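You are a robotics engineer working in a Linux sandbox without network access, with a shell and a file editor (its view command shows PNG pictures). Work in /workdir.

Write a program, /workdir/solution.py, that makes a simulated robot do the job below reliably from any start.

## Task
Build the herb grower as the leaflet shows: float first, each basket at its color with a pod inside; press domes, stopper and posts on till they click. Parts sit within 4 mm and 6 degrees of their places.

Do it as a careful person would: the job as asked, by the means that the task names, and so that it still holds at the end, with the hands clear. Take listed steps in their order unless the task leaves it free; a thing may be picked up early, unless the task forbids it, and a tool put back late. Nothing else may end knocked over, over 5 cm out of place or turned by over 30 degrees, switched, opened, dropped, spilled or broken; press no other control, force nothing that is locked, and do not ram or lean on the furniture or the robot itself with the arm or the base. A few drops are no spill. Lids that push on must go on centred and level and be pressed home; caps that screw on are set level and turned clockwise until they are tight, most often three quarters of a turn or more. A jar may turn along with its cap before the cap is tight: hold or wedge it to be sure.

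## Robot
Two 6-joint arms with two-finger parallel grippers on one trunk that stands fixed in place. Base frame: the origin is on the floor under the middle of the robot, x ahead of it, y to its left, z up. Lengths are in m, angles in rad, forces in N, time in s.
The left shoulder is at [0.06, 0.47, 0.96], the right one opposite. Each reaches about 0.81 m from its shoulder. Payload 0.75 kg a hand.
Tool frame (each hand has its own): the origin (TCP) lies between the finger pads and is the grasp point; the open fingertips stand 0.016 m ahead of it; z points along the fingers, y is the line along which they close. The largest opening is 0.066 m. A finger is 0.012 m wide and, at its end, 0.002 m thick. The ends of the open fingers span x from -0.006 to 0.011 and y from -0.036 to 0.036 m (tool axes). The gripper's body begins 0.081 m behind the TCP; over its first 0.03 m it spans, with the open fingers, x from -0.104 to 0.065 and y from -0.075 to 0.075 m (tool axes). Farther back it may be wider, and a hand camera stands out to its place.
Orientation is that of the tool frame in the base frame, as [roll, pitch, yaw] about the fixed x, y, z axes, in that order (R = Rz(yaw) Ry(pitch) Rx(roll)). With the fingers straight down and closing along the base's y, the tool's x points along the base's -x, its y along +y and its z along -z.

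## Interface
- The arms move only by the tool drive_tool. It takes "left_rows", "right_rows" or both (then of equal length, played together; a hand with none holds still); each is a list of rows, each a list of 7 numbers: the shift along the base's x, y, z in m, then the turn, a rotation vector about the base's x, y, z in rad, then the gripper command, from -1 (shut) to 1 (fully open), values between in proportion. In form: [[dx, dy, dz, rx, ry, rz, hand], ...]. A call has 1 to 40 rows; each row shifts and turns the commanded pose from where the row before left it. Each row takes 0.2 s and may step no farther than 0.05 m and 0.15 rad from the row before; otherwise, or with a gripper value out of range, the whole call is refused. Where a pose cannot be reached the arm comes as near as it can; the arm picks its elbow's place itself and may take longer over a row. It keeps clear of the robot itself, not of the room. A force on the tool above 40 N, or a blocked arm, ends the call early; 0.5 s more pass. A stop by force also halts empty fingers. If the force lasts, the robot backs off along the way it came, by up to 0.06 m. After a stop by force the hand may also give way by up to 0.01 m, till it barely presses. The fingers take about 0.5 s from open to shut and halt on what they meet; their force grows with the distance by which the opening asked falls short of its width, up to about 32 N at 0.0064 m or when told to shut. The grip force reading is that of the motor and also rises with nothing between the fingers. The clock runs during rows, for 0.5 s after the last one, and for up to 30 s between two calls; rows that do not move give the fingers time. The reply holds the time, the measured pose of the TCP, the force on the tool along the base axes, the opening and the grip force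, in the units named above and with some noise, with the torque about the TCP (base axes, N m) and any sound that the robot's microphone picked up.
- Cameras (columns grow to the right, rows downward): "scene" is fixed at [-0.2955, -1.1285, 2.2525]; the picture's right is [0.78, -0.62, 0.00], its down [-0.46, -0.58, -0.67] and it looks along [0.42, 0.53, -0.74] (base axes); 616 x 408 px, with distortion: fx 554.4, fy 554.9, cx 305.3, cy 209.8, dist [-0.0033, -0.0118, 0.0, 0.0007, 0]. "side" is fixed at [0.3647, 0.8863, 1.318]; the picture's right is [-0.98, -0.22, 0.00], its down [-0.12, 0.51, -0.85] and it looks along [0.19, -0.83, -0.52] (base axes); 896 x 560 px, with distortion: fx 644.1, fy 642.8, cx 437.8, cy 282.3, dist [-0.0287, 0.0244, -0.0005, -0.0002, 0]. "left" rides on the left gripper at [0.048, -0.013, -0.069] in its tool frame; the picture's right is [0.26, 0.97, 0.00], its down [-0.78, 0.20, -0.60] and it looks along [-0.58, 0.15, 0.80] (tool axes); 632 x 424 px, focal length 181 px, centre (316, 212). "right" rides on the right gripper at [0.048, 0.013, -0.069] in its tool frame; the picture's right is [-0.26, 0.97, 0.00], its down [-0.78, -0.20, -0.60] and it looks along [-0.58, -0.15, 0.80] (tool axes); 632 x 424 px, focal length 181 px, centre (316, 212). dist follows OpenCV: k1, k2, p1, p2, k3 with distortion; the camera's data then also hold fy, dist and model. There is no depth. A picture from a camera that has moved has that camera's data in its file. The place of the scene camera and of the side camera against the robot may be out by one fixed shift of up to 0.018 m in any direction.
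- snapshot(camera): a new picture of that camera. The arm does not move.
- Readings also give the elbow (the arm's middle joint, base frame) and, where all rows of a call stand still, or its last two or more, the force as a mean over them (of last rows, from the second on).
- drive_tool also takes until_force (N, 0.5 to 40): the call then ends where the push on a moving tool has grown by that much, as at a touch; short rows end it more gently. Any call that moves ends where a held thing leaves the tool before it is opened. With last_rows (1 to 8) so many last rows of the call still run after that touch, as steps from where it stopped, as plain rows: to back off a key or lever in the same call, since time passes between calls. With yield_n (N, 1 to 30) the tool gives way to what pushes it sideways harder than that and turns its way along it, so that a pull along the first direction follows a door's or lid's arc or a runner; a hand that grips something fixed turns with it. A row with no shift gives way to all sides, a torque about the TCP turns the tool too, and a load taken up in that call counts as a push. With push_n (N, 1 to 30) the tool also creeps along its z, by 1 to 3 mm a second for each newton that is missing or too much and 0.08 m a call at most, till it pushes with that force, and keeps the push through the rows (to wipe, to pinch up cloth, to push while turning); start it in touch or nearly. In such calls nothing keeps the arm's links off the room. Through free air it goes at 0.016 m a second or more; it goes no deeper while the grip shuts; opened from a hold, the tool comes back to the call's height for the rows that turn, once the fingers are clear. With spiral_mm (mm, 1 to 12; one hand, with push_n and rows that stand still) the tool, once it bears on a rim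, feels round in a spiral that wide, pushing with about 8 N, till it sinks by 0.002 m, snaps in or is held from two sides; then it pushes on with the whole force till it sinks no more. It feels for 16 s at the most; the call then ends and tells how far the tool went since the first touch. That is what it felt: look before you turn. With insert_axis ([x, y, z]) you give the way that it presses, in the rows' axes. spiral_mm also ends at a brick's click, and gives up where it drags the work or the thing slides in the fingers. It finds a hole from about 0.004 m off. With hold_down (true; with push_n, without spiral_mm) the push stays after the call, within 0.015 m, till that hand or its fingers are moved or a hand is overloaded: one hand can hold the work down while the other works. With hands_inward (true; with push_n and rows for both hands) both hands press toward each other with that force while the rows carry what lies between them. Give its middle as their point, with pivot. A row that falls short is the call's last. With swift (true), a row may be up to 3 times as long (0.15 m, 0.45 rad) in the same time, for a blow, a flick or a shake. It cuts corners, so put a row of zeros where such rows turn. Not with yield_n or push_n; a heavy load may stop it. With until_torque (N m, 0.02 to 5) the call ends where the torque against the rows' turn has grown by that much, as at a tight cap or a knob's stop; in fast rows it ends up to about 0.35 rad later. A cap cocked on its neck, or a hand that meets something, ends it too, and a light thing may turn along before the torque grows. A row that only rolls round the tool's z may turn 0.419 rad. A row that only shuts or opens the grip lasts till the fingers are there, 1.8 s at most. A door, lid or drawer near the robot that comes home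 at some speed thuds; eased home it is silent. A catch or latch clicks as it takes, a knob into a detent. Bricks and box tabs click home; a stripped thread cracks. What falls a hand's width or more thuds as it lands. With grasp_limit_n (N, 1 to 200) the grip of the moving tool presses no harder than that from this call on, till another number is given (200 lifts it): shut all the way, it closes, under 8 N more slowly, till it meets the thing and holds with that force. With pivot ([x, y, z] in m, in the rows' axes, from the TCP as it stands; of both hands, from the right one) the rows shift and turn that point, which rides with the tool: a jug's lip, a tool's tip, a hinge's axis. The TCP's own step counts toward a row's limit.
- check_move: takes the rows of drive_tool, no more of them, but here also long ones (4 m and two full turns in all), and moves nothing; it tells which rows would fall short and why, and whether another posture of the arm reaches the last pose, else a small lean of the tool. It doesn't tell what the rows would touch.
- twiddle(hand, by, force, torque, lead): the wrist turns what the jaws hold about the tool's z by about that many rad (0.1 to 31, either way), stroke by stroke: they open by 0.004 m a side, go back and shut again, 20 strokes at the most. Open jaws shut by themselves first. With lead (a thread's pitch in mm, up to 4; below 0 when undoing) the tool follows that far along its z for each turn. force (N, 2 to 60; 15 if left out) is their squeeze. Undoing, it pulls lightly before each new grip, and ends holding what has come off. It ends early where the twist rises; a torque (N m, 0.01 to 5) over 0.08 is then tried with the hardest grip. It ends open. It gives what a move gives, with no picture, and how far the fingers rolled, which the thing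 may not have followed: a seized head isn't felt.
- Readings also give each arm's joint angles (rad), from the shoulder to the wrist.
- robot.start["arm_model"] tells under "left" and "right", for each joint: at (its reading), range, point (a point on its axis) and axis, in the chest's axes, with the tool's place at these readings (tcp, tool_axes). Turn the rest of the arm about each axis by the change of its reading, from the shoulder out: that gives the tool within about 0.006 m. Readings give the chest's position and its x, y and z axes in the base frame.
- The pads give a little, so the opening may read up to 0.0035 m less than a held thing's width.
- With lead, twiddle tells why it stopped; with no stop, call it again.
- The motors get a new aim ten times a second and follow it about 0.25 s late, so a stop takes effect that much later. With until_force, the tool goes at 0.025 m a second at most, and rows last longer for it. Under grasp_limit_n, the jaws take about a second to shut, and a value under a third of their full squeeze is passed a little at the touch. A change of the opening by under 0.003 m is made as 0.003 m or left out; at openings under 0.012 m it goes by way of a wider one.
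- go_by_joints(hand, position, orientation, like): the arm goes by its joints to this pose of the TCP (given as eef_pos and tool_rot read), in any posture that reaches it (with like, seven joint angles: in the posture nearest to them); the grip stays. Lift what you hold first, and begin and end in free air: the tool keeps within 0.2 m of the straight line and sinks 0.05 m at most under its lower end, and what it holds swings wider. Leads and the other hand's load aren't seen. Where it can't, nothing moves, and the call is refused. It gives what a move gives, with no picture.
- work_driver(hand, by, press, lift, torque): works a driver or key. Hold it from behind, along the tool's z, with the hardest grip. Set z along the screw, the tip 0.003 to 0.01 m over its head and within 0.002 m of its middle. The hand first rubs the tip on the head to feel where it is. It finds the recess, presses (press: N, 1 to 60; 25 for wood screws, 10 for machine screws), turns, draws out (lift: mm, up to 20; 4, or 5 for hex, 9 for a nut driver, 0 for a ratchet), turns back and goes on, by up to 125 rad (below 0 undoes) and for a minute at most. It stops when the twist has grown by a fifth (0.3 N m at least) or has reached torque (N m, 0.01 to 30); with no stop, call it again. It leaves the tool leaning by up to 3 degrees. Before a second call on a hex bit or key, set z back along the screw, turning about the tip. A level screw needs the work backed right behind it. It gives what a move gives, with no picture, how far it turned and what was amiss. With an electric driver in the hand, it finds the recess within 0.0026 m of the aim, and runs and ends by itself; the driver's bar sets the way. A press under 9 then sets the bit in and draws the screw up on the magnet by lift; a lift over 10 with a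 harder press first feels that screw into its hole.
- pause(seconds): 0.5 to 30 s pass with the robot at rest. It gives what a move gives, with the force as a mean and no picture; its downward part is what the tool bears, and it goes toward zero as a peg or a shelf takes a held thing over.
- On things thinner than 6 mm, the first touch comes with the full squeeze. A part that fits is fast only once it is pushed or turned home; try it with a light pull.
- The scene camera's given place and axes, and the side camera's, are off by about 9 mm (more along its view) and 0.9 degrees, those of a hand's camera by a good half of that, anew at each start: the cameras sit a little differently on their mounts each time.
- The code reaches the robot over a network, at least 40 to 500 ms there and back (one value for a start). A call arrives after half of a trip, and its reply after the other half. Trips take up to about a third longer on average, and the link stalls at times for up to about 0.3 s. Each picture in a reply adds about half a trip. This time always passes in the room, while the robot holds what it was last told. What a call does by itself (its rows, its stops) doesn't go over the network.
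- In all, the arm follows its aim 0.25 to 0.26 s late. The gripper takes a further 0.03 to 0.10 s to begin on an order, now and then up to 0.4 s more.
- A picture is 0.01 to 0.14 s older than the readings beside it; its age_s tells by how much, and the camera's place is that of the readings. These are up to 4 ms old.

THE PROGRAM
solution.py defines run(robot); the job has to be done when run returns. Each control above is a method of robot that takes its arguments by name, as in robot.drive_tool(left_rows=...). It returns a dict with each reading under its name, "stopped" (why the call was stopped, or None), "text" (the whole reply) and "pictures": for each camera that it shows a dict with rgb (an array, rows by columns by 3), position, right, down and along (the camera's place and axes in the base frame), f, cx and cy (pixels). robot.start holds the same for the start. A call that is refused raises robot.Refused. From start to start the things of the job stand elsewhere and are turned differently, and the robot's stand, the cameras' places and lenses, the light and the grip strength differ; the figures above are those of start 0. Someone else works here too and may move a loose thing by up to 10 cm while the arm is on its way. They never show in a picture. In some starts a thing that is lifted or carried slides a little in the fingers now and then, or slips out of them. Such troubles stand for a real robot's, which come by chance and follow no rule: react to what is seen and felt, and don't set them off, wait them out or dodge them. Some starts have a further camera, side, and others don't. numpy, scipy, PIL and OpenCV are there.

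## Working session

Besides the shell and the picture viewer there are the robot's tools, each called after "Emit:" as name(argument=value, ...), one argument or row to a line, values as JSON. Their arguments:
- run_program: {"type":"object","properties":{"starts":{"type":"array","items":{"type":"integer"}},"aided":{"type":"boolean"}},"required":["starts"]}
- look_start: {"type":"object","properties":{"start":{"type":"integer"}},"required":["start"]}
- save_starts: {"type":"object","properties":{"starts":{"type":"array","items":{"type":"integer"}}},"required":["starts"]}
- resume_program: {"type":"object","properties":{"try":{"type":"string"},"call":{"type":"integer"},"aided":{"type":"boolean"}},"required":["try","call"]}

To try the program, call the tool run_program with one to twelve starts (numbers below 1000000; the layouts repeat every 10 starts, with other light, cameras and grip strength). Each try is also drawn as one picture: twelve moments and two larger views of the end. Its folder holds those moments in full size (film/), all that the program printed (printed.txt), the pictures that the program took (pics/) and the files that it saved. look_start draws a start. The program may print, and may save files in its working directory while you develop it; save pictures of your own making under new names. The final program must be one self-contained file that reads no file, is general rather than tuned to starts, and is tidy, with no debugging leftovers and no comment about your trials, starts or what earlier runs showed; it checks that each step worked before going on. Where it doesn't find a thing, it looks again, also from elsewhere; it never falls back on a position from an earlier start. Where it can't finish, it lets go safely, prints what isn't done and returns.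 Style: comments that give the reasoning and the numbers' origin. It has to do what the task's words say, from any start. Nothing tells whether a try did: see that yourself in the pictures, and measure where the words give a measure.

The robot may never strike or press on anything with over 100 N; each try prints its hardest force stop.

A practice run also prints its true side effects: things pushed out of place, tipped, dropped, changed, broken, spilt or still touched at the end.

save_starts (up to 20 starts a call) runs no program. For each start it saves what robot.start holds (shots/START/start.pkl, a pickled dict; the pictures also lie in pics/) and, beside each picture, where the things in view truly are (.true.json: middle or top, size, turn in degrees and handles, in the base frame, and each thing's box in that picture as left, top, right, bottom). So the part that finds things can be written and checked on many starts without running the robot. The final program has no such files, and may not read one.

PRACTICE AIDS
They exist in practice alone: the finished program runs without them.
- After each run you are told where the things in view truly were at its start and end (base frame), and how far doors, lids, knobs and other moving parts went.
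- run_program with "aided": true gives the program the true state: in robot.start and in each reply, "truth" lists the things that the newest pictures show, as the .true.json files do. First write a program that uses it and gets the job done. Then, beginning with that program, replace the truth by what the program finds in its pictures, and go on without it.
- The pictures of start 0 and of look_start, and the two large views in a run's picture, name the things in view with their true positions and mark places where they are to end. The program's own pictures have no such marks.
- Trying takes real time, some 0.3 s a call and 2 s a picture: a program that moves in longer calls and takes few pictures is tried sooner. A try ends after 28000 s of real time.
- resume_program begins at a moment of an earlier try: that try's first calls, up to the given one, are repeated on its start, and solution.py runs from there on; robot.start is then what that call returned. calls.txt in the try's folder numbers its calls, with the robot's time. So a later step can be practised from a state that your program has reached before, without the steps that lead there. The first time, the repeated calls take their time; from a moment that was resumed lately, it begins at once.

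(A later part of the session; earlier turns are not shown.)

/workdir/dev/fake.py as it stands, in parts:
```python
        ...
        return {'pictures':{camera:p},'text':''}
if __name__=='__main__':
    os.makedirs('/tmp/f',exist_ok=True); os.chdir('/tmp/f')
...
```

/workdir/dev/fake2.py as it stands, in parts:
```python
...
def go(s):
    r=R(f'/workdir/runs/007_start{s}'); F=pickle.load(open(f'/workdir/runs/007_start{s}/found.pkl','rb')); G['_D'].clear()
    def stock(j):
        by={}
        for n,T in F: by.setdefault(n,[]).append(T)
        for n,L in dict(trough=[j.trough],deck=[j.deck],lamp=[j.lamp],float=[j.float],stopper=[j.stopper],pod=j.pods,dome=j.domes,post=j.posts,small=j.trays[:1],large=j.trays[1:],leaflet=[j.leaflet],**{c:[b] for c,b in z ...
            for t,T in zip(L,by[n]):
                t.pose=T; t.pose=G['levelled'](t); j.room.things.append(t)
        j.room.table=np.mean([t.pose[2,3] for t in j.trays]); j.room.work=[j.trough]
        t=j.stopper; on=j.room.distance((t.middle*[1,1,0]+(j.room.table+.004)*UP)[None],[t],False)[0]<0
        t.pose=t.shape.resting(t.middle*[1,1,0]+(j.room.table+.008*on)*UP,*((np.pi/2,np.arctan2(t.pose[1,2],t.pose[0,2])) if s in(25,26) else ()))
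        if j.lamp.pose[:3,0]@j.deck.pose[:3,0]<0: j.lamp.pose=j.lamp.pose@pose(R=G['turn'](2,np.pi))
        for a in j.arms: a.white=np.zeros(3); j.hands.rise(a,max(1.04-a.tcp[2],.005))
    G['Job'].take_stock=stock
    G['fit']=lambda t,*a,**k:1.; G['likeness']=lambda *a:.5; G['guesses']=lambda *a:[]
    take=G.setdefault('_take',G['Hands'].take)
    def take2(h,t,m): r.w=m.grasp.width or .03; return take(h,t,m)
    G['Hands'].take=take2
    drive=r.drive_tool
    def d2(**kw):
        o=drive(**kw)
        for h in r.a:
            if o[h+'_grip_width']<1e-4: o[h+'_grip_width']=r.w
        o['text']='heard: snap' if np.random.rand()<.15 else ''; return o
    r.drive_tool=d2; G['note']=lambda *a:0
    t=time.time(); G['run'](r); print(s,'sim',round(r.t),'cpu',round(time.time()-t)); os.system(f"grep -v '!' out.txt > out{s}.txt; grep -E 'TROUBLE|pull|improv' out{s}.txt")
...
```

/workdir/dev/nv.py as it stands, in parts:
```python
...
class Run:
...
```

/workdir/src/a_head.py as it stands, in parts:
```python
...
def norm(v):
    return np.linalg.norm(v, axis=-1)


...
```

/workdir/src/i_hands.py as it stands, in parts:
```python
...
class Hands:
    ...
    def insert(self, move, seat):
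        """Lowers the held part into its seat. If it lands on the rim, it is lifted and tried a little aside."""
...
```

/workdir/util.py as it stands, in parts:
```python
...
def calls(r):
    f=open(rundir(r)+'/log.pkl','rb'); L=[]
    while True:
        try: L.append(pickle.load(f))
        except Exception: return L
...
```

View /workdir/v/a.png

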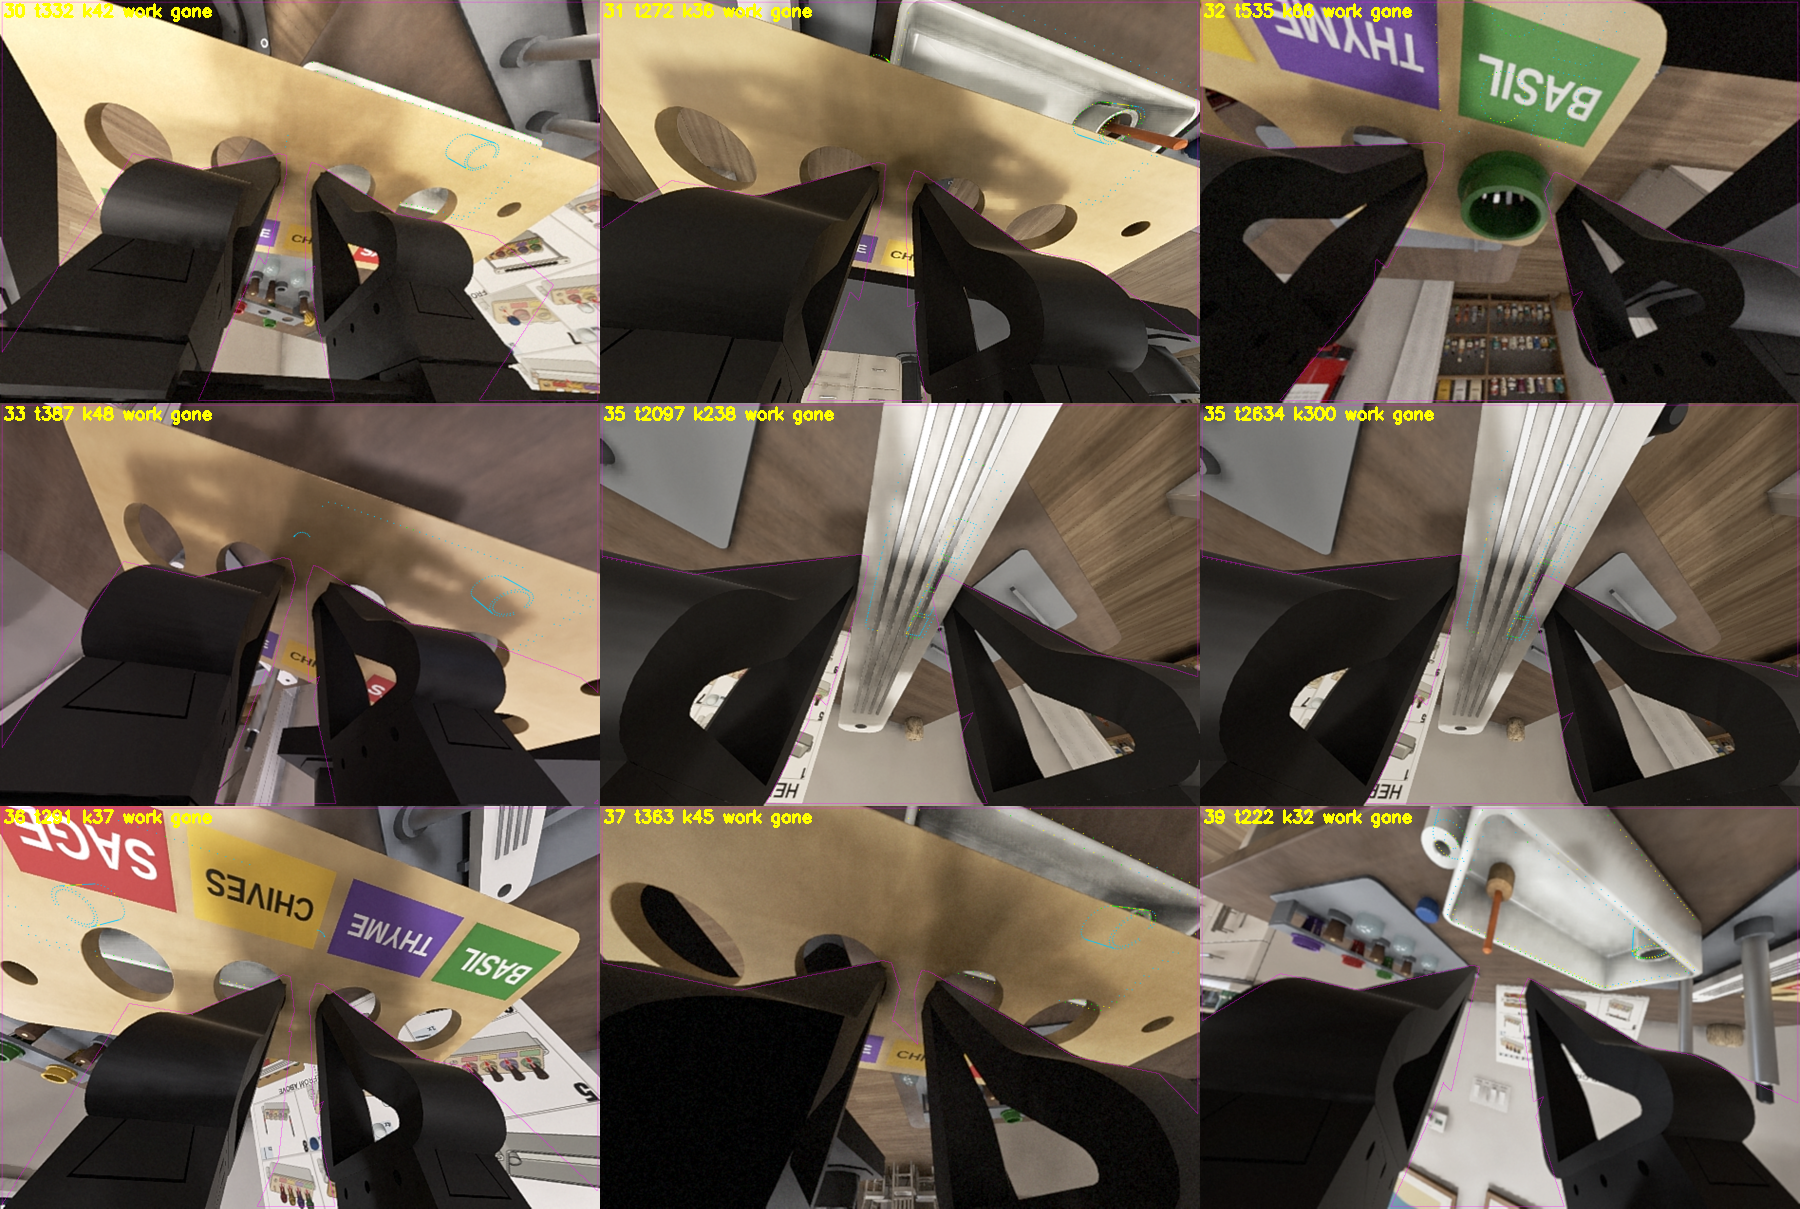

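```bash
cd /workdir && for s in 39 34; do echo "--- $s"; grep -E "calibrated|locate|weak" runs/009_start$s/out.txt | head -34 | cut -c1-230; done; cat src/d_calib.py
```

```text
--- 39
97 calibrated [array([ 38. ,   6.2,  -1.5, -99. , -39.8,  16.3,  -1.3,  -0.8,  -0.1,  -7.4,   4.7,  -0.2,  -1. ,  -1. ,  -0.8]), array([  4.9,   1.2,   0.2, -24.9,   1.6,  24. ,  -1.3,  -0.8,   1.8,  -4.2,   4.6,   0.4,   1. ,   1
97 locate leaflet 0.95 0.33 lean 59.49 [893.9  88.1 869.7] 
97 locate trough 0.7 0.7 lean 0.32 [492.5  87.2 769.8] 
97 locate deck 0.91 0.64 lean 0.37 [577.5 436.2 760.5] 
97 locate lamp bar 0.78 0.36 lean 0.43 [576.7 329.  762.3] 
97 locate green basket 0.79 0.67 lean 0.92 [ 602.6 -356.1  779.5] 
97 locate purple basket 0.8 0.59 lean 0.64 [ 450.6 -353.2  778.8] 
97 locate yellow basket 0.66 0.58 lean 71.03 [ 756.9 -327.1  758. ] 
97 locate red basket 0.67 0.69 lean 0.91 [ 527.2 -355.3  778.6] 
97 locate float 0.88 0.58 lean 0.08 [ 583.1 -146.7  786.7] 
97 locate stopper 0.88 0.76 lean 1.27 [458.1 -94.1 750.1] 
97 locate pod 0.82 0.5 lean 1.86 [ 603.9 -287.   768.9] 
97 locate pod 0.85 0.46 lean 0.18 [ 528.2 -284.6  769.6] 
97 locate pod 0.82 0.44 lean 0.51 [ 452.7 -283.2  770. ] 
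97 locate pod 0.77 0.43 lean 2.03 [ 715.4 -308.4  769.7] 
97 locate dome 0.6 0.77 lean 2.98 [ 468.9 -226.8  764.5] 
97 locate dome 0.52 0.85 lean 3.42 [ 683.1 -221.3  762.7] 
97 locate dome 0.53 0.78 lean 6.17 [ 529.7 -217.5  764.2] 
97 locate dome 0.51 0.76 lean 0.84 [ 607.3 -218.7  761.1] 
97 locate small tray 0.86 0.91 lean 0.35 [ 566.9 -263.6  764.5] 
97 locate large tray 0.77 0.7 lean 0.15 [577.  373.6 748.2] 
97 locate post 0.76 0.3 lean 0.09 [526.7 269.2 831.5] 
97 locate post 0.7 0.3 lean 0.47 [626.2 269.1 829.4] 
140 locate trough 0.62 0.57 lean 1.95 [494.9  88.6 773.3] [2.4 1.3 3.5]
166 locate trough 0.48 0.63 lean 1.09 [480.2 101.7 761.7] [  4.3  -4.  -12.1]
181 locate float 0.93 0.63 lean 0.28 [ 581.6 -146.5  789.5] [-1.5  0.2  2.8]
232 locate trough 0.51 0.57 lean 1.23 [480.4 103.1 765.3] [0.2 1.5 3.6]
256 locate trough 0.52 0.59 lean 1.91 [474.  104.6 771.8] [-6.4  1.4  6.5]
278 locate trough 0.52 0.57 lean 1.4 [479.9 103.5 766.1] [ 5.9 -1.1 -5.7]
301 locate trough 0.51 0.57 lean 2.03 [479.3 103.7 767.5] [-0.6  0.2  1.4]
324 locate trough 0.49 0.61 lean 2.44 [479.7 103.1 767.6] [ 0.4 -0.6  0. ]
--- 34
104 calibrated [array([  6.8,  -5.8,  -3.9,  -9.6, -45.2,  38. ,  -3.9,   5.3,   9.5,  -8.1,  -1.3,  -0.9,  -0.9,  -0.2,   0.4]), array([-23. ,  -5.7,  -7.1,  48.4,   1.8, -18.9,   3. ,   7.1,   0. ,  -7.2,  -1.6,  -0.8,   0.9,   
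104 locate leaflet 0.89 0.34 lean 59.79 [890.2 152.5 880.9] 
104 locate trough 0.81 0.59 lean 0.33 [545.4 167.4 776.5] 
104 locate deck 0.56 0.36 lean 3.62 [613.4 537.2 763.8] 
104 locate lamp bar 0.92 0.25 lean 0.8 [580.7 428.5 771. ] 
104 locate green basket 0.75 0.65 lean 1.14 [ 616.2 -249.7  782.1] 
104 locate purple basket 0.87 0.69 lean 0.74 [ 462.1 -248.1  782. ] 
104 locate yellow basket 0.8 0.73 lean 73.6 [ 785.5 -285.8  762.1] 
104 locate red basket 0.8 0.72 lean 1.5 [ 538.9 -249.   782.3] 
104 locate float 0.96 0.63 lean 0.41 [597.6 -40.1 793.8] 
104 locate stopper 0.96 0.83 lean 0.62 [447.1   2.7 754.4] 
104 locate pod 0.95 0.52 lean 0.66 [ 590.9 -190.3  775.8] 
104 locate pod 0.9 0.52 lean 1.08 [ 538.5 -178.6  774.4] 
104 locate pod 0.86 0.49 lean 2.13 [ 427.8 -196.5  774.1] 
104 locate pod 0.73 0.49 lean 6.2 [ 690. -180.  771.] 
104 locate dome 0.68 0.8 lean 4.54 [ 692.8 -111.5  769.6] 
104 locate dome 0.69 0.69 lean 12.2 [ 407.2 -115.2  766.2] 
104 locate dome 0.69 0.67 lean 3.07 [559.8 -92.8 767.1] 
104 locate dome 0.63 0.6 lean 3.02 [ 615.5 -111.9  765.6] 
104 locate small tray 0.94 0.86 lean 0.48 [ 577.1 -156.9  770.5] 
104 locate large tray 0.41 0.63 lean 0.44 [606.9 473.8 758.7] 
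104   weak post 0.38 0.3 [554.  371.1 839. ]
104   weak post 0.34 0.3 [653.7 367.4 842.3]
234 calibrated [array([  8.1,  -6.7,  -0.8,  -9.2, -48.3,  39.4,  -4.6,   5.2,   9.6,  -7.7,  -0.1,  -0.9,  -0.9,   0.7,   0.3]), array([-23.1,  -4.9,  -4.1,  49.7,  -2.1, -20. ,   2.9,   7.3,   0.3,  -7.4,  -1.2,  -0.8,   1. ,  -
234   weak post 0.36 0.3 [654.7 366.9 840.5]
234   weak post 0.35 0.3 [554.7 370.5 838.2]
338 calibrated [array([  8.6,  -5.2,  -2.2,  -9.3, -48.5,  39.7,  -4.5,   5.2,   9.6,  -7.8,  -0.1,  -0.9,  -1.1,   1.3,   0.4]), array([-23.1,  -6.8,  -2.1,  50.1,  -3.1, -20. ,   2.9,   7.3,   1. ,  -7.7,  -0.4,  -0.8,   0.9,  -
338   weak post 0.35 0.3 [554.1 370.  837.7]
338   weak post 0.34 0.3 [655.2 367.7 840.4]


# ---------------------------------------------------------------- calibration

def features(view):
    """Rays (camera axes) and descriptors of a picture's corners, leaving out the black fingers."""
    grey = cv2.cvtColor(view.rgb, cv2.COLOR_RGB2GRAY)
    fingers = cv2.morphologyEx((grey < 28).astype(np.uint8), cv2.MORPH_OPEN, np.ones((7, 7)))
    sift = cv2.SIFT_create(1500, contrastThreshold=0.015, enable_precise_upscale=True)
    points, looks = sift.detectAndCompute(grey, 1 - cv2.dilate(fingers, np.ones((15, 15))))
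    if len(points) < 20:
        return np.zeros((0, 3)), np.zeros((0, 128))
    flat = (np.array([p.pt for p in points]) - view.centre) / view.f
    return np.c_[flat, np.ones(len(flat))], np.sqrt(looks / looks.sum(1, keepdims=True))


def tracks_of(views):
    """Corners that are seen in several pictures: each sighting's picture, corner number and ray."""
    found = [features(view) for view in views]
    first = np.cumsum([0] + [len(rays) for rays, _ in found])
    links = []
    for i, j in itertools.combinations(range(len(views)), 2):
        (rays_i, looks_i), (rays_j, looks_j) = found[i], found[j]
        if min(len(rays_i), len(rays_j)) == 0 or views[i].camera[:3, 2] @ views[j].camera[:3, 2] < 0.3:
            continue
        alike = looks_i @ looks_j.T
        second, best = np.sqrt(np.maximum(2 - 2 * np.partition(alike, -2, 1)[:, -2:], 0)).T
        match = alike.argmax(1)
        mine = np.flatnonzero((best < 0.75 * second) & (alike.argmax(0)[match] == np.arange(len(match))))
        if len(mine) >= 12:
            _, agree = cv2.findEssentialMat(rays_i[mine, :2], rays_j[match[mine], :2], np.eye(3),
                                            cv2.USAC_MAGSAC, 0.999, 0.8 / views[i].f)
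            if agree is not None and agree.sum() >= 12:
                mine = mine[agree.ravel() > 0]
                links.append(np.c_[first[i] + mine, first[j] + match[mine]])
    if not links:
        raise Trouble("the pictures have nothing in common")
    links = np.vstack(links)
    graph = coo_matrix((np.ones(len(links)), links.T), shape=(first[-1],) * 2)
    corner = connected_components(graph, directed=False)[1]
    picture = np.repeat(np.arange(len(views)), np.diff(first))
    pictures_each = np.bincount(np.unique(np.c_[corner, picture], axis=0)[:, 0])
    keep = ((pictures_each == np.bincount(corner)) & (pictures_each >= 2))[corner]
    return picture[keep], np.unique(corner[keep], return_inverse=True)[1], np.vstack([r for r, _ in found])[keep]


def calibrate(arms, views):
    """Finds each arm's errors from what the pictures have in common
    (a bundle adjustment). Returns the corners' places and their typical misfit in pixels."""
    picture, corner, rays = tracks_of(views)
    count, f = corner.max() + 1, views[0].f
    reads = np.array([view.read for view in views])

    def cameras(x):
        T = np.zeros((len(views), 4, 4))
        for arm, own in zip(arms, x.reshape(-1, 15)):
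            mine = np.array([view.arm is arm for view in views])
            T[mine] = arm.camera_at(reads[mine], arm.errors + arm.doubt @ own)
        return T[picture]

    def summed(values):
        total = np.zeros((count,) + values.shape[1:])
        np.add.at(total, corner, values)
        return total

    def misfit(T, places):
        local = ((places[corner] - T[:, :3, 3])[:, None] @ T[:, :3, :3])[:, 0]
        return f * (local[:, :2] / np.maximum(local[:, 2:], 0.02) - rays[:, :2]), local[:, 2]

    x, weight = np.zeros(15 * len(arms)), np.ones(len(picture))
    for trust in np.geomspace(10, 0.35, 14):        # pixels; beyond it a sighting counts less and less
        T = cameras(x)
        along = unit((T[:, :3, :3] @ rays[..., None])[..., 0])
        across, depth = np.eye(3) - along[:, :, None] * along[:, None, :], np.ones(len(picture))
        for _ in range(2):                          # where the rays meet, near ones counting more
            A = across * ((weight + 1e-6) / np.maximum(depth, 0.05) ** 2)[:, None, None]
            places = np.linalg.solve(summed(A) + 1e-9 * np.eye(3), summed(A @ T[:, :3, 3:]))[..., 0]
            error, depth = misfit(T, places)
        usable = summed(1.0 * ((depth < 0.06) | (depth > 5)))[corner] == 0
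        weight = usable / (1 + (norm(error) / trust) ** 2) ** 2
        w = np.sqrt(weight)[:, None, None] / trust
        by_x = w * np.stack([misfit(cameras(x + d), places)[0] - error for d in 1e-4 * np.eye(len(x))], -1) / 1e-4
        by_place = w * np.stack([misfit(T, places + d)[0] - error for d in 1e-6 * np.eye(3)], -1) / 1e-6
        # The corners' own places are eliminated from the equations (Schur complement).
        J = np.concatenate([by_x, w * error[..., None]], -1)
        mixed = summed(by_place.transpose(0, 2, 1) @ J)
        own = np.linalg.solve(summed(by_place.transpose(0, 2, 1) @ by_place) + 1e-3 * np.eye(3), mixed)
        H = np.einsum("nai,naj->ij", J, J) - np.einsum("nai,naj->ij", mixed, own)
        x = x - np.linalg.solve(H[:-1, :-1] + np.eye(len(x)), H[:-1, -1] + x)
    # A quarter of the formal certainty is kept, since sightings share their errors.
    left = np.linalg.inv(H[:-1, :-1] / 4 + np.eye(len(x)))
    for k, arm in enumerate(arms):
        own = slice(15 * k, 15 * k + 15)
        arm.errors, arm.doubt = arm.errors + arm.doubt @ x[own], arm.doubt @ np.linalg.cholesky(left[own, own])
    for view in views:
        view.update()
    sure = (summed(1.0 * (weight > 0.2)) >= 3) & (summed(1.0 * (weight < 0.02)) == 0)
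    return places[sure], np.median(norm(error[usable]))
```

```bash
cd /workdir && cat > /tmp/a.py <<'E'
import sys; sys.path.insert(0,'/workdir/dev')
from nv import *
r=Run('009_start36')
for name,kw,rep in r.L:
    if 262<rep['time_s']<292:
        tr=rep.get('truth') or []
        d=[t for t in tr if 'deck' in t['name']]; g=[t for t in tr if 'trough' in t['name']]
        print(name,round(rep['time_s']),len(tr),d and d[0]['centre'],g and g[0]['centre'])
print(d[0])
E
python /tmp/a.py; for s in 30 31 32 33 35 36 37 38; do echo "--- $s"; awk '/===== deck/{p=1} /=====.*basket/{p=0} p' runs/009_start$s/out.txt | grep -E "above|short|seated" | cut -c1-100; done
```

```text
--- 30
692 above (0, 0) [-0.5 -0.4 33.6  0.2  1.6  0.7] tilt 7.05
698 short 6.31
708 above (0, 0) [ 0.2 -0.2 33.6 -2.3  1.4 -0.1] tilt 3.53
714 short -0.08
729 seated? deck [ 1.5  0.6 -1. ] 0.0
--- 31
345 above (0, 0) [ 0.1  0.3 33.9  0.6  0.7 -1.4] tilt 0.52
351 short 0.05
363 seated? deck [-1.7 -2.8 -3.4] 0.0
--- 32
329 above (0, 0) [ 0.1 -0.2 35.1  3.8  0.2  0.3] tilt 10.68
334 short 1.3
347 seated? deck [1.  0.8 1.8] 0.0
--- 33
249 above (0, 0) [ 0.3 -0.1 34.9  2.6 -2.   5.4] tilt 0.37
255 short 5.86
265 above (0, 0) [-0.3 -0.4 33.6  1.  -0.3 -2.5] tilt 1.65
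269 short 14.92
278 above (1.5, 0) [ 0.6 -1.4 34.3 -4.2 -3.5 -3.4] tilt 3.1
282 short 13.89
289 above (-1.5, 0) [ 0.1 -0.4 34.1  0.5  0.1  2.1] tilt 3.06
293 short 14.37
300 above (0, 1.5) [-0.2  0.3 34.9 -1.7  1.3  0. ] tilt 3.62
303 short 17.55
311 above (0, -1.5) [-0.4  0.5 35.3  2.8  4.1  3.2] tilt 4.81
314 short 17.99
323 above (0, 0) [ 1.5  0.  35.5  1.1 -3.3  1.6] tilt 6.88
327 short 11.51
333 above (2.8, 0) [-0.3  0.3 35.   0.9  0.3 -0.6] tilt 6.96
338 short 15.24
345 above (-2.8, 0) [ 0.4  0.2 34.8  2.3 -1.  -2.8] tilt 9.04
348 short 18.78
358 above (1.4, 1.4) [-1.7  0.9 31.9  5.3  4.7 -6.6] tilt 10.02
361 short 19.76
366 above (-1.4, -1.4) [ 0.1 -0.3 34.5  2.1  1.3 -0.5] tilt 9.38
371 short 5.29
380 above (1.4, -1.4) [-0.5  0.2 33.3  0.6  1.3 -0.6] tilt 10.53
383 short 18.32
633 above (0, 0) [-0.4  0.1 32.8  1.4  0.9 -1.9] tilt 0.12
638 short 1.97
651 seated? deck [1.1 1.4 1.6] 0.0
--- 35
340 above (0, 0) [ 1.5 -1.4 37.1 -2.  -2.8 -1.5] tilt 0.44
346 short 1.24
359 seated? deck [ 2.1 -1.5  1.9] 0.0
--- 36
280 above (0, 0) [ 0.5  0.2 34.9 -2.5 -5.   1.3] tilt 0.83
286 short 6.64
--- 37
441 above (0, 0) [-0.5 -0.5 34.5  3.  -2.9  1.1] tilt 0.54
447 short 0.31
461 seated? deck [ 0.  -0.   1.1] 0.0
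--- 38
247 above (0, 0) [ 0.2  1.  33.2 -0.9  1.8  2.1] tilt 10.68
253 short 4.5
260 above (0, 0) [-0.5  0.5 33.7  0.  -3.1  3. ] tilt 11.71
264 short 9.03
275 above (1.5, 0) [-0.  -0.2 34.1  0.5  1.5 -4.5] tilt 11.97
281 short 0.63
294 seated? deck [0.9 1.5 0.9] 0.0Traceback (most recent call last):
  File "/tmp/a.py", line 5, in <module>
    if 262<rep['time_s']<292:
           ~~~^^^^^^^^^^
KeyError: 'time_s'
```

```bash
cd /workdir && cat > /tmp/a.py <<'E'
import sys; sys.path.insert(0,'/workdir/dev')
from nv import *
r=Run('009_start36'); t=0
for name,kw,rep in r.L:
    t=rep.get('time_s',t)
    if 262<t<292:
        tr=rep.get('truth') or []
        d=[x for x in tr if 'deck' in x['name']]; g=[x for x in tr if 'trough' in x['name']]
        print(name,round(t),len(tr),d and d[0]['centre'],g and g[0]['centre'])
print(d[0])
E
python /tmp/a.py
```

```text
drive_tool 262 16 [0.519, 0.588, 0.761] [0.551, 0.208, 0.773]
drive_tool 264 16 [0.519, 0.589, 0.815] [0.551, 0.208, 0.773]
snapshot 264 16 [0.519, 0.589, 0.816] [0.551, 0.208, 0.773]
drive_tool 271 16 [0.475, 0.429, 0.97] [0.551, 0.208, 0.773]
drive_tool 276 16 [0.5, 0.293, 0.894] [0.551, 0.208, 0.773]
snapshot 276 16 [0.5, 0.293, 0.894] [0.551, 0.208, 0.773]
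drive_tool 279 16 [0.551, 0.206, 0.838] [0.551, 0.208, 0.773]
drive_tool 280 16 [0.551, 0.206, 0.838] [0.551, 0.208, 0.773]
drive_tool 282 16 [0.55, 0.206, 0.825] [0.551, 0.208, 0.773]
drive_tool 283 16 [0.55, 0.206, 0.818] [0.551, 0.208, 0.773]
drive_tool 284 16 [0.551, 0.206, 0.812] [0.551, 0.208, 0.773]
drive_tool 286 16 [0.551, 0.206, 0.811] [0.551, 0.208, 0.773]
drive_tool 288 16 [0.552, 0.206, 0.841] [0.551, 0.208, 0.773]
drive_tool 291 16 [0.6, 0.292, 0.893] [0.551, 0.208, 0.773]
snapshot 291 16 [0.6, 0.292, 0.893] [0.551, 0.208, 0.773]
{'name': 'planting deck', 'centre': [0.6, 0.292, 0.893], 'size': [0.26, 0.11, 0.014], 'yaw': -131.0, 'tilt': 2, 'foot_top_z': [0.882, 0.903]}
```

```bash
cd /workdir
cat > dev/tr.py <<'E'
# trace: out.txt lines interleaved with the truth of a thing relative to a base. tr.py RUN t0 t1 thing base [grep]
import sys,re; sys.path.insert(0,'/workdir'); import util, numpy as np
def trace(run,t0,t1,name,base,pat='',near=None):
    d='/workdir/runs/'+run; L=util.calls(d); t=0; T={}
    for nm,kw,rep in L:
        t=rep.get('time_s',t)
        if rep.get('truth'): T[round(t)]=rep['truth']
    for l in open(d+'/out.txt'):
        m=re.match(r'(\d+) ',l)
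        if not m or not t0<=int(m[1])<=t1 or not re.search(pat,l): continue
        tr=T.get(int(m[1]),[]); B=[x for x in tr if base in x['name']]; A=[x for x in tr if name in x['name']]; s=''
        if A and B:
            a,b=min(((a,b) for a in A for b in B),key=lambda p:np.linalg.norm(np.subtract(p[0]['centre'],p[1]['centre'])+(1 if near is None else 0)*0)) if near is None else (min(A,key=lambda a:np.linalg.norm(np.subtract(a['centre'][:2],near))),B[0])
            y=np.radians(b['yaw']); v=np.subtract(a['centre'],b['centre'])*1000; c,sn=np.cos(y),np.sin(y)
            s=f"TRUE {c*v[0]+sn*v[1]:.1f} {-sn*v[0]+c*v[1]:.1f} {v[2]:.0f} yaw {(a['yaw']-b['yaw']+180)%360-180:.0f} tilt {a['tilt']} z{[round(z*1000) for z in a['foot_top_z']]}" if name in('deck','lamp') else f"TRUE {v.round()} tilt {a['tilt']} at {np.round(np.array(a['centre'])*1000)}"
        print(l.strip()[:125],' ',s)
if __name__=='__main__':
    a=sys.argv; trace(a[1],int(a[2]),int(a[3]),a[4],a[5],a[6] if len(a)>6 else '',eval(a[7]) if len(a)>7 else None)
E
for x in "30 685 730" "31 340 365" "32 320 350" "33 240 275" "33 625 652" "35 335 360" "37 436 462" "38 240 295"; do set -- $x; echo "--- $1"; python dev/tr.py 009_start$1 $2 $3 deck trough "above|lower|seated" | sed 's/\[[^]]*,[^]]*\]  //' | awk '{print}' | cut -c1-170 | sed -E 's/(lower [-0-9.]+ [-0-9.]+) \[[^]]*\]/\1/'; done
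```

```text
--- 30
692 above (0, 0) [-0.5 -0.4 33.6  0.2  1.6  0.7] tilt 7.05   TRUE -0.4 -0.9 70 yaw 0 tilt 7 z[829, 858]
694 lower 22.0 23.19  TRUE -0.4 -0.9 60 yaw 0 tilt 7 z[818, 848]
695 lower 13.67 13.62  TRUE -1.3 -0.5 50 yaw 0 tilt 7 z[809, 838]
697 lower 5.33 6.52  TRUE -0.4 -0.9 43 yaw 0 tilt 7 z[802, 830]
698 lower -3.0 1.29  TRUE 0.5 -1.3 37 yaw 0 tilt 3 z[800, 820]
708 above (0, 0) [ 0.2 -0.2 33.6 -2.3  1.4 -0.1] tilt 3.53   TRUE -1.3 -0.5 68 yaw 0 tilt 1 z[833, 849]
709 lower 22.0 22.57  TRUE -0.9 0.4 57 yaw 0 tilt 0 z[822, 837]
711 lower 13.67 15.65  TRUE 0.0 0.0 50 yaw 0 tilt 0 z[816, 831]
713 lower 5.33 5.07  TRUE -0.5 1.3 40 yaw 0 tilt 1 z[804, 821]
714 lower -3.0 -0.52  TRUE 0.0 0.0 34 yaw 0 tilt 0 z[800, 814]
729 seated? deck [ 1.5  0.6 -1. ] 0.0   TRUE 0.0 0.0 34 yaw 0 tilt 0 z[800, 814]
--- 31
345 above (0, 0) [ 0.1  0.3 33.9  0.6  0.7 -1.4] tilt 0.52   TRUE -4.0 2.1 71 yaw 0 tilt 0 z[837, 852]
347 lower 22.0 23.32  TRUE -2.9 3.1 61 yaw 0 tilt 0 z[826, 841]
348 lower 13.67 16.67  TRUE -2.0 2.0 54 yaw 0 tilt 4 z[811, 844]
349 lower 5.33 7.28  TRUE -1.0 1.0 45 yaw 0 tilt 5 z[800, 836]
351 lower -3.0 0.29  TRUE 0.0 1.0 37 yaw 0 tilt 3 z[800, 820]
363 seated? deck [-1.7 -2.8 -3.4] 0.0   TRUE -0.0 -1.0 34 yaw 0 tilt 0 z[800, 814]
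--- 32
329 above (0, 0) [ 0.1 -0.2 35.1  3.8  0.2  0.3] tilt 10.68   TRUE -0.0 0.0 68 yaw 0 tilt 1 z[833, 850]
330 lower 22.0 21.66  TRUE -0.0 0.0 54 yaw 0 tilt 1 z[819, 836]
332 lower 13.67 14.7  TRUE -0.0 0.0 47 yaw 0 tilt 0 z[812, 829]
333 lower 5.33 6.98  TRUE -1.0 -0.1 40 yaw 0 tilt 0 z[805, 821]
334 lower -3.0 0.89  TRUE -0.9 -1.1 34 yaw 0 tilt 0 z[800, 814]
347 seated? deck [1.  0.8 1.8] 0.0   TRUE -1.0 -0.1 34 yaw 0 tilt 0 z[800, 814]
--- 33
249 above (0, 0) [ 0.3 -0.1 34.9  2.6 -2.   5.4] tilt 0.37   TRUE 1.4 0.1 67 yaw 0 tilt 1 z[831, 849]
251 lower 22.0 23.06  TRUE 2.3 -1.9 55 yaw 0 tilt 0 z[820, 836]
252 lower 13.67 16.52  TRUE 2.2 -0.5 49 yaw 0 tilt 1 z[813, 830]
254 lower 5.33 7.03  TRUE 1.5 -1.3 39 yaw 0 tilt 0 z[805, 820]
255 lower -3.0 3.13  TRUE 0.6 0.8 36 yaw 0 tilt 1 z[800, 819]
265 above (0, 0) [-0.3 -0.4 33.6  1.  -0.3 -2.5] tilt 1.65   TRUE 4.2 0.4 65 yaw 0 tilt 1 z[830, 846]
266 lower 22.0 24.33  TRUE 5.0 -0.3 56 yaw 0 tilt 3 z[814, 844]
268 lower 13.67 16.95  TRUE 4.2 0.4 50 yaw 0 tilt 7 z[800, 846]
269 lower 5.33 14.92  TRUE 3.3 2.4 50 yaw 1 tilt 7 z[800, 845]
--- 33
633 above (0, 0) [-0.4  0.1 32.8  1.4  0.9 -1.9] tilt 0.12   TRUE 2.8 0.2 66 yaw 0 tilt 0 z[830, 847]
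634 lower 22.0 23.0  TRUE 2.2 -0.5 55 yaw 0 tilt 1 z[820, 837]
636 lower 13.67 13.41  TRUE 2.9 -1.2 46 yaw 0 tilt 1 z[811, 827]
637 lower 5.33 7.98  TRUE 2.1 0.9 40 yaw 0 tilt 1 z[805, 822]
638 lower -3.0 1.24  TRUE 1.4 0.1 34 yaw 0 tilt 0 z[800, 814]
651 seated? deck [1.1 1.4 1.6] 0.0   TRUE 1.4 0.1 34 yaw 0 tilt 0 z[800, 814]
--- 35
340 above (0, 0) [ 1.5 -1.4 37.1 -2.  -2.8 -1.5] tilt 0.44   TRUE 0.4 0.9 70 yaw 0 tilt 1 z[834, 852]
342 lower 22.0 21.89  TRUE 3.2 -0.3 55 yaw 0 tilt 1 z[819, 836]
343 lower 13.67 12.52  TRUE 1.8 -0.8 46 yaw 1 tilt 1 z[810, 827]
344 lower 5.33 6.2  TRUE 1.8 -0.8 39 yaw 1 tilt 0 z[805, 820]
346 lower -3.0 0.55  TRUE 0.9 -0.4 34 yaw 0 tilt 0 z[800, 814]
359 seated? deck [ 2.1 -1.5  1.9] 0.0   TRUE -0.9 0.4 34 yaw 0 tilt 0 z[800, 814]
--- 37
441 above (0, 0) [-0.5 -0.5 34.5  3.  -2.9  1.1] tilt 0.54   TRUE 0.4 -0.9 68 yaw 1 tilt 1 z[833, 849]
443 lower 22.0 22.35  TRUE -0.5 -1.3 56 yaw 1 tilt 1 z[821, 837]
444 lower 13.67 13.94  TRUE 1.8 -1.4 47 yaw 1 tilt 1 z[812, 828]
446 lower 5.33 5.64  TRUE 0.4 -0.9 39 yaw 0 tilt 0 z[804, 819]
447 lower -3.0 0.28  TRUE 0.4 -0.9 34 yaw 1 tilt 0 z[800, 814]
461 seated? deck [ 0.  -0.   1.1] 0.0   TRUE 0.4 -0.9 34 yaw 1 tilt 0 z[800, 814]
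--- 38
247 above (0, 0) [ 0.2  1.  33.2 -0.9  1.8  2.1] tilt 10.68   TRUE -1.2 -1.9 68 yaw 0 tilt 1 z[833, 849]
248 lower 22.0 24.45  TRUE -3.1 -0.7 59 yaw 0 tilt 1 z[823, 841]
250 lower 13.67 16.62  TRUE -2.0 0.2 51 yaw 0 tilt 1 z[814, 833]
251 lower 5.33 7.51  TRUE -2.0 0.2 41 yaw 0 tilt 1 z[805, 824]
253 lower -3.0 2.73  TRUE -1.9 1.2 37 yaw 0 tilt 1 z[800, 820]
260 above (0, 0) [-0.5  0.5 33.7  0.  -3.1  3. ] tilt 11.71   TRUE -0.0 0.0 68 yaw 0 tilt 1 z[832, 849]
262 lower 22.0 23.45  TRUE 1.2 1.9 57 yaw 0 tilt 1 z[821, 839]
263 lower 13.67 16.96  TRUE -1.0 0.1 51 yaw 0 tilt 1 z[815, 832]
264 lower 5.33 9.03  TRUE -1.0 0.1 42 yaw 0 tilt 1 z[805, 824]
275 above (1.5, 0) [-0.  -0.2 34.1  0.5  1.5 -4.5] tilt 11.97   TRUE 1.0 -0.1 67 yaw -1 tilt 1 z[832, 849]
276 lower 22.0 24.34  TRUE 0.1 1.0 57 yaw 0 tilt 1 z[821, 839]
278 lower 13.67 15.98  TRUE 0.1 1.0 48 yaw 0 tilt 1 z[812, 831]
279 lower 5.33 6.07  TRUE 1.1 0.9 39 yaw 0 tilt 1 z[804, 821]
281 lower -3.0 0.52  TRUE -0.0 0.0 34 yaw 0 tilt 0 z[800, 814]
294 seated? deck [0.9 1.5 0.9] 0.0   TRUE -0.9 1.1 34 yaw 0 tilt 0 z[800, 814]
```

```bash
cd /workdir && python dev/tr.py 009_start32 440 560 deck trough "" | cut -c1-200 | grep -v "\] \(held\|hover\|inspect\|line up\)" | tail -42
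```

```text
451 down [1.1 1.4 0.6 0.3 1.1 6.2] tilt 50.0   TRUE -0.0 0.0 34 yaw 0 tilt 0 z[800, 814]
452 down [-1.   0.5 -0.4 -0.1 -0.5 -0.2] tilt 50.0   TRUE -0.0 0.0 34 yaw 0 tilt 0 z[800, 814]
454 shut green basket 34.1 34.8 9.5 [-0.8  0.6 -0.9  0.1 -2.5  2.2]   TRUE -0.0 0.0 34 yaw 0 tilt 0 z[800, 814]
457 in hand green basket 0 0.92 0.78 first 0.92 0.78 [-1.9 -0.1 -1.1] [ 0.2 -0.6 -0.2] w 34.1   TRUE -0.0 0.0 34 yaw 0 tilt 0 z[800, 814]
457 place green basket right True 4.98   TRUE -0.0 0.0 34 yaw 0 tilt 0 z[800, 814]
466 in hand green basket 0 0.8 0.76 first 0.8 0.76 [-1.1 -0.2 -1. ] [-0.2  1.8  0.3] w 34.1   TRUE -0.0 0.0 34 yaw 0 tilt 0 z[800, 814]
466 confirm deck 0.91 0.2 [ 0.4 -0.6 -0.3] [0.  0.  0.2]   TRUE -0.0 0.0 34 yaw 0 tilt 0 z[800, 814]
469 above (0, 0) [-0.1  0.3 48.3 -2.9 -1.7  0.2] tilt 51.77   TRUE -0.0 0.0 34 yaw 0 tilt 0 z[800, 814]
470 lower 37.0 37.36 [-3.2  2.3 37.4  0.2  4.9  6.2] [2.3, 3.1, 3.9]   TRUE -0.0 0.0 34 yaw 0 tilt 0 z[800, 814]
472 lower 29.0 30.16 [ 0.8 -1.2 30.2  0.7  2.   0.4] [2.4, 3.1, 3.9]   TRUE -0.0 0.0 34 yaw 0 tilt 0 z[800, 814]
473 lower 21.0 18.97 [ 0.5 -2.1 19.  -2.2  4.  -5.1] [-3.6, -5.4, 3.1]   TRUE -0.0 0.0 34 yaw 0 tilt 0 z[800, 814]
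474 lower 13.0 17.85 [ 1.2 -0.2 17.7  9.9 -7.6  0.8] [-3.1, -4.4, 4.2]   TRUE -0.0 0.0 34 yaw 0 tilt 0 z[800, 814]
474 short 17.85   TRUE -0.0 0.0 34 yaw 0 tilt 0 z[800, 814]
478 in hand green basket 0 0.84 0.73 first 0.84 0.73 [-1.5 -0.2 -1.2] [0.1 0.8 0. ] w 34.1   TRUE -0.0 0.0 34 yaw 0 tilt 0 z[800, 814]
478 confirm deck 0.93 0.2 [ 0.2  0.7 -0. ] [0. 0. 0.]   TRUE -0.0 0.0 34 yaw 0 tilt 0 z[800, 814]
480 above (0, 0) [ 0.5 -0.2 49.8  3.  -2.4 -1.2] tilt 50.7   TRUE -0.0 0.0 34 yaw 0 tilt 0 z[800, 814]
482 lower 37.0 35.96 [ 0.6 -0.8 36.  -3.   3.  -2.9] [0.6, 1.5, 3.6]   TRUE -0.0 0.0 34 yaw 0 tilt 0 z[800, 814]
483 lower 29.0 29.4 [ 0.4 -2.1 29.4  1.2  0.2 -3.7] [1.2, 3.1, 4.3]   TRUE -0.0 0.0 34 yaw 0 tilt 0 z[800, 814]
484 lower 21.0 22.03 [ 0.3 -0.7 22.   2.3 -0.9  1.9] [-12.6, -15.3, 3.0]   TRUE -0.0 0.0 34 yaw 0 tilt 0 z[800, 814]
486 lower 13.0 15.23 [ 0.8 -0.3 15.2  4.1 -0.2  0.1] [-8.5, -11.5, 4.6]   TRUE -0.0 0.0 34 yaw 0 tilt 0 z[800, 814]
487 lower 5.0 5.98 [ 0.6 -0.2  6.   2.6  3.  -1.4] [-9.2, -13.9, 4.0]   TRUE -0.0 0.0 34 yaw 0 tilt 0 z[800, 814]
489 lower -3.0 0.38 [ 0.4  0.6  0.3  5.3 -7.7 -3.1] [3.1, 3.7, 8.1]   TRUE -0.0 0.0 34 yaw 0 tilt 0 z[800, 814]
489 short 0.38   TRUE -0.0 0.0 34 yaw 0 tilt 0 z[800, 814]
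508 confirm deck 0.57 0.2 [4.2 1.6 1.2] [0.  0.  0.9]   TRUE -0.0 0.0 34 yaw 0 tilt 0 z[800, 814]
508 locate green basket 0.58 0.71 lean 2.11 [504.5 131.5 778.4] [  5.   -1.9 -22.2]   TRUE -0.0 0.0 34 yaw 0 tilt 0 z[800, 814]
508 seated? green basket [  3.2  -2.8 -23.4] 0.0   TRUE -0.0 0.0 34 yaw 0 tilt 0 z[800, 814]
508 improvise green basket [54.  3.  1.  9. -6.  9. -0. 66.] -1.5   TRUE -0.0 0.0 34 yaw 0 tilt 0 z[800, 814]
508 pick green basket left 10   TRUE -0.0 0.0 34 yaw 0 tilt 0 z[800, 814]
519 confirm green basket 0.66 0.45 [-0.9  0.8 -0. ] [0.  0.  0.2]   TRUE -0.0 0.0 34 yaw 0 tilt 0 z[800, 814]
523 down [ 0.1 -0.5 -0.8  4.5  3.6 -1.6] tilt 9.4   TRUE -0.0 0.0 34 yaw 0 tilt 0 z[800, 814]
524 shut green basket 62.9 0 9.9 [ 0.9 -0.7 -0.5  3.9  2.  -3.6]   TRUE -0.1 1.0 34 yaw 0 tilt 0 z[800, 814]
527 in hand green basket 0 0.54 0.25 first 0.54 0.25 [0.4 0.3 0. ] [ 1.9 -5.  -0.6] w 62.9   TRUE 0.1 -2.0 87 yaw -1 tilt 0 z[852, 868]
527 place green basket left True 0.84   TRUE 0.1 -2.0 87 yaw -1 tilt 0 z[852, 868]
535 in hand green basket 0 0.62 0.18 first 0.62 0.18 [ 0.1  0.3 -0. ] [ 1.8 -6.1 -0. ] w 62.9   TRUE -106.7 106.6 117 yaw 87 tilt 5 z[873, 907]
535 confirm deck 0.34 0.2 [-0.5 -0.1 -0.2] [0.  0.  0.3]   TRUE -106.7 106.6 117 yaw 87 tilt 5 z[873, 907]
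535   [66] work gone   TRUE -106.7 106.6 117 yaw 87 tilt 5 z[873, 907]
535 TROUBLE the trough is not where it was   TRUE -106.7 106.6 117 yaw 87 tilt 5 z[873, 907]
546   weak deck 0.38 0.23 [382.8  21.7 817.3]   TRUE 117.9 -71.9 165 yaw 18 tilt 35 z[899, 977]
546   weak deck 0.35 0.25 [381.1  19.5 814.5]   TRUE 117.9 -71.9 165 yaw 18 tilt 35 z[899, 977]
546   weak deck 0.36 0.23 [379.8  30.1 818.2]   TRUE 117.9 -71.9 165 yaw 18 tilt 35 z[899, 977]
546   weak deck 0.36 0.22 [379.8  33.7 809.6]   TRUE 117.9 -71.9 165 yaw 18 tilt 35 z[899, 977]
546   weak deck 0.4 0.04 [491.6  35.3 806.3]   TRUE 117.9 -71.9 165 yaw 18 tilt 35 z[899, 977]
```

```bash
cd /workdir && for s in 30 31 32 33 35 37 38; do echo "--- $s"; grep -B2 "seated?" runs/009_start$s/out.txt | grep -E "locate|seated" | awk '/locate/{l=$0} /seated/{print l " ==> " $0}' | sed -E 's/\[[^]]*\] (\[[^]]*\]) ==> [0-9]+ seated\? [a-z ]*/ ==> /' | cut -c1-120; done 2>&1 | head -70
```

```text
--- 30
 ==> 300 seated? float [-0.9 -0.9  1.9] 0.0
 ==> 729 seated? deck [ 1.5  0.6 -1. ] 0.0
 ==> 914 seated? purple basket [ 0.7 -0.5  0.5] 0.0
 ==> 1055 seated? red basket [-0.1 -1.1  0.8] 0.0
 ==> 1195 seated? green basket [-0.3  0.  -0.1] 0.0
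 ==> 1371 seated? yellow basket [ 0.7 -0.4  0.5] 0.0
 ==> 1481 seated? pod [-0.2 -0.4 -1.9] 0.0
 ==> 1595 seated? pod [1.9 2.3 0.8] 0.0
 ==> 1718 seated? pod [-0.3  2.2 -2. ] 0.0
--- 31
 ==> 237 seated? float [0.2 1.1 2.6] 0.0
 ==> 363 seated? deck [-1.7 -2.8 -3.4] 0.0
 ==> 530 seated? purple basket [0.6 0.8 0.1] 0.0
 ==> 597 seated? red basket [0.5 0.8 0.4] 0.0
 ==> 735 seated? green basket [0.2 0.3 0.7] 0.0
 ==> 865 seated? yellow basket [ 0.1  0.5 -1.4] 0.0
 ==> 963 seated? pod [ -1.6  -2.9 -27.4] 0.0
 ==> 963 seated? pod [ -1.6  -2.9 -27.4] 0.0
 ==> 963 seated? pod [ -1.6  -2.9 -27.4] 0.0
 ==> 963 seated? pod [ -1.6  -2.9 -27.4] 0.0
 ==> 963 seated? pod [ -1.6  -2.9 -27.4] 0.0
 ==> 963 seated? pod [ -1.6  -2.9 -27.4] 0.0
--- 32
 ==> 284 seated? float [-0.1  0.5  0.6] 0.0
 ==> 347 seated? deck [1.  0.8 1.8] 0.0
 ==> 426 seated? red basket [ 0.3  1.3 -0.5] 0.0
 ==> 508 seated? green basket [  3.2  -2.8 -23.4] 0.0
--- 33
 ==> 202 seated? float [0.8 1.1 0.8] 0.0
 ==> 651 seated? deck [1.1 1.4 1.6] 0.0
 ==> 764 seated? purple basket [-0.1 -1.1  0.1] 0.0
 ==> 896 seated? red basket [ 0.7 -0.5  0.8] 0.0
 ==> 1011 seated? green basket [-0.2 -0.8 -0.1] 0.0
 ==> 1136 seated? yellow basket [ 0.  -0.7  0.6] 0.0
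 ==> 1243 seated? pod [ 1.8 -1.4  1. ] 0.0
 ==> 1348 seated? pod [ -1.4  -1.3 -28.9] 0.0
 ==> 1348 seated? pod [ -1.4  -1.3 -28.9] 0.0
 ==> 1348 seated? pod [ -1.4  -1.3 -28.9] 0.0
 ==> 1348 seated? pod [ -1.4  -1.3 -28.9] 0.0
 ==> 1348 seated? pod [ -1.4  -1.3 -28.9] 0.0
 ==> 1348 seated? pod [ -1.4  -1.3 -28.9] 0.0
--- 35
 ==> 291 seated? float [0.3 0.3 4. ] 0.0
 ==> 359 seated? deck [ 2.1 -1.5  1.9] 0.0
 ==> 474 seated? purple basket [1.9 0.  1.3] 0.0
 ==> 594 seated? red basket [1.6 0.  1.2] 0.0
 ==> 710 seated? green basket [ 0.2  0.1 -0.3] 0.0
 ==> 839 seated? yellow basket [-0.3 -0.4  0.9] 0.0
 ==> 949 seated? pod [-1.7 -0.3  1.9] 0.0
 ==> 1059 seated? pod [-1.3  0.5  0.9] 0.0
 ==> 1200 seated? pod [-0.3  2.1 -2.6] 0.0
 ==> 1300 seated? pod [0.  1.3 1.1] 0.0
--- 37
 ==> 325 seated? float [-1.8  0.2  1. ] 0.0
 ==> 461 seated? deck [ 0.  -0.   1.1] 0.0
 ==> 589 seated? purple basket [ 1.1 -0.9  0.4] 0.0
 ==> 721 seated? red basket [ 0.8 -0.6  0.3] 0.0
 ==> 983 seated? green basket [ 0.4 -1.2  0.4] 0.0
 ==> 1172 seated? yellow basket [ 0.7 -1.2  0.1] 0.0
 ==> 1307 seated? pod [-1.   0.6  0.3] 0.0
 ==> 1427 seated? pod [0.6 0.1 1.2] 0.0
 ==> 1554 seated? pod [ 1.1 -1.   0.8] 0.0
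 ==> 1680 seated? pod [0.9 0.7 1. ] 0.0
 ==> 2381 seated? post [10.1 -1.8 -3.3] 6.67
 ==> 2776 seated? post [ 6.3 -5.  -8.1] 11.08
--- 38
 ==> 203 seated? float [ 1.  -0.4  2.5] 0.0
 ==> 294 seated? deck [0.9 1.5 0.9] 0.0
 ==> 405 seated? purple basket [-0.5 -0.7  0.7] 0.0
```

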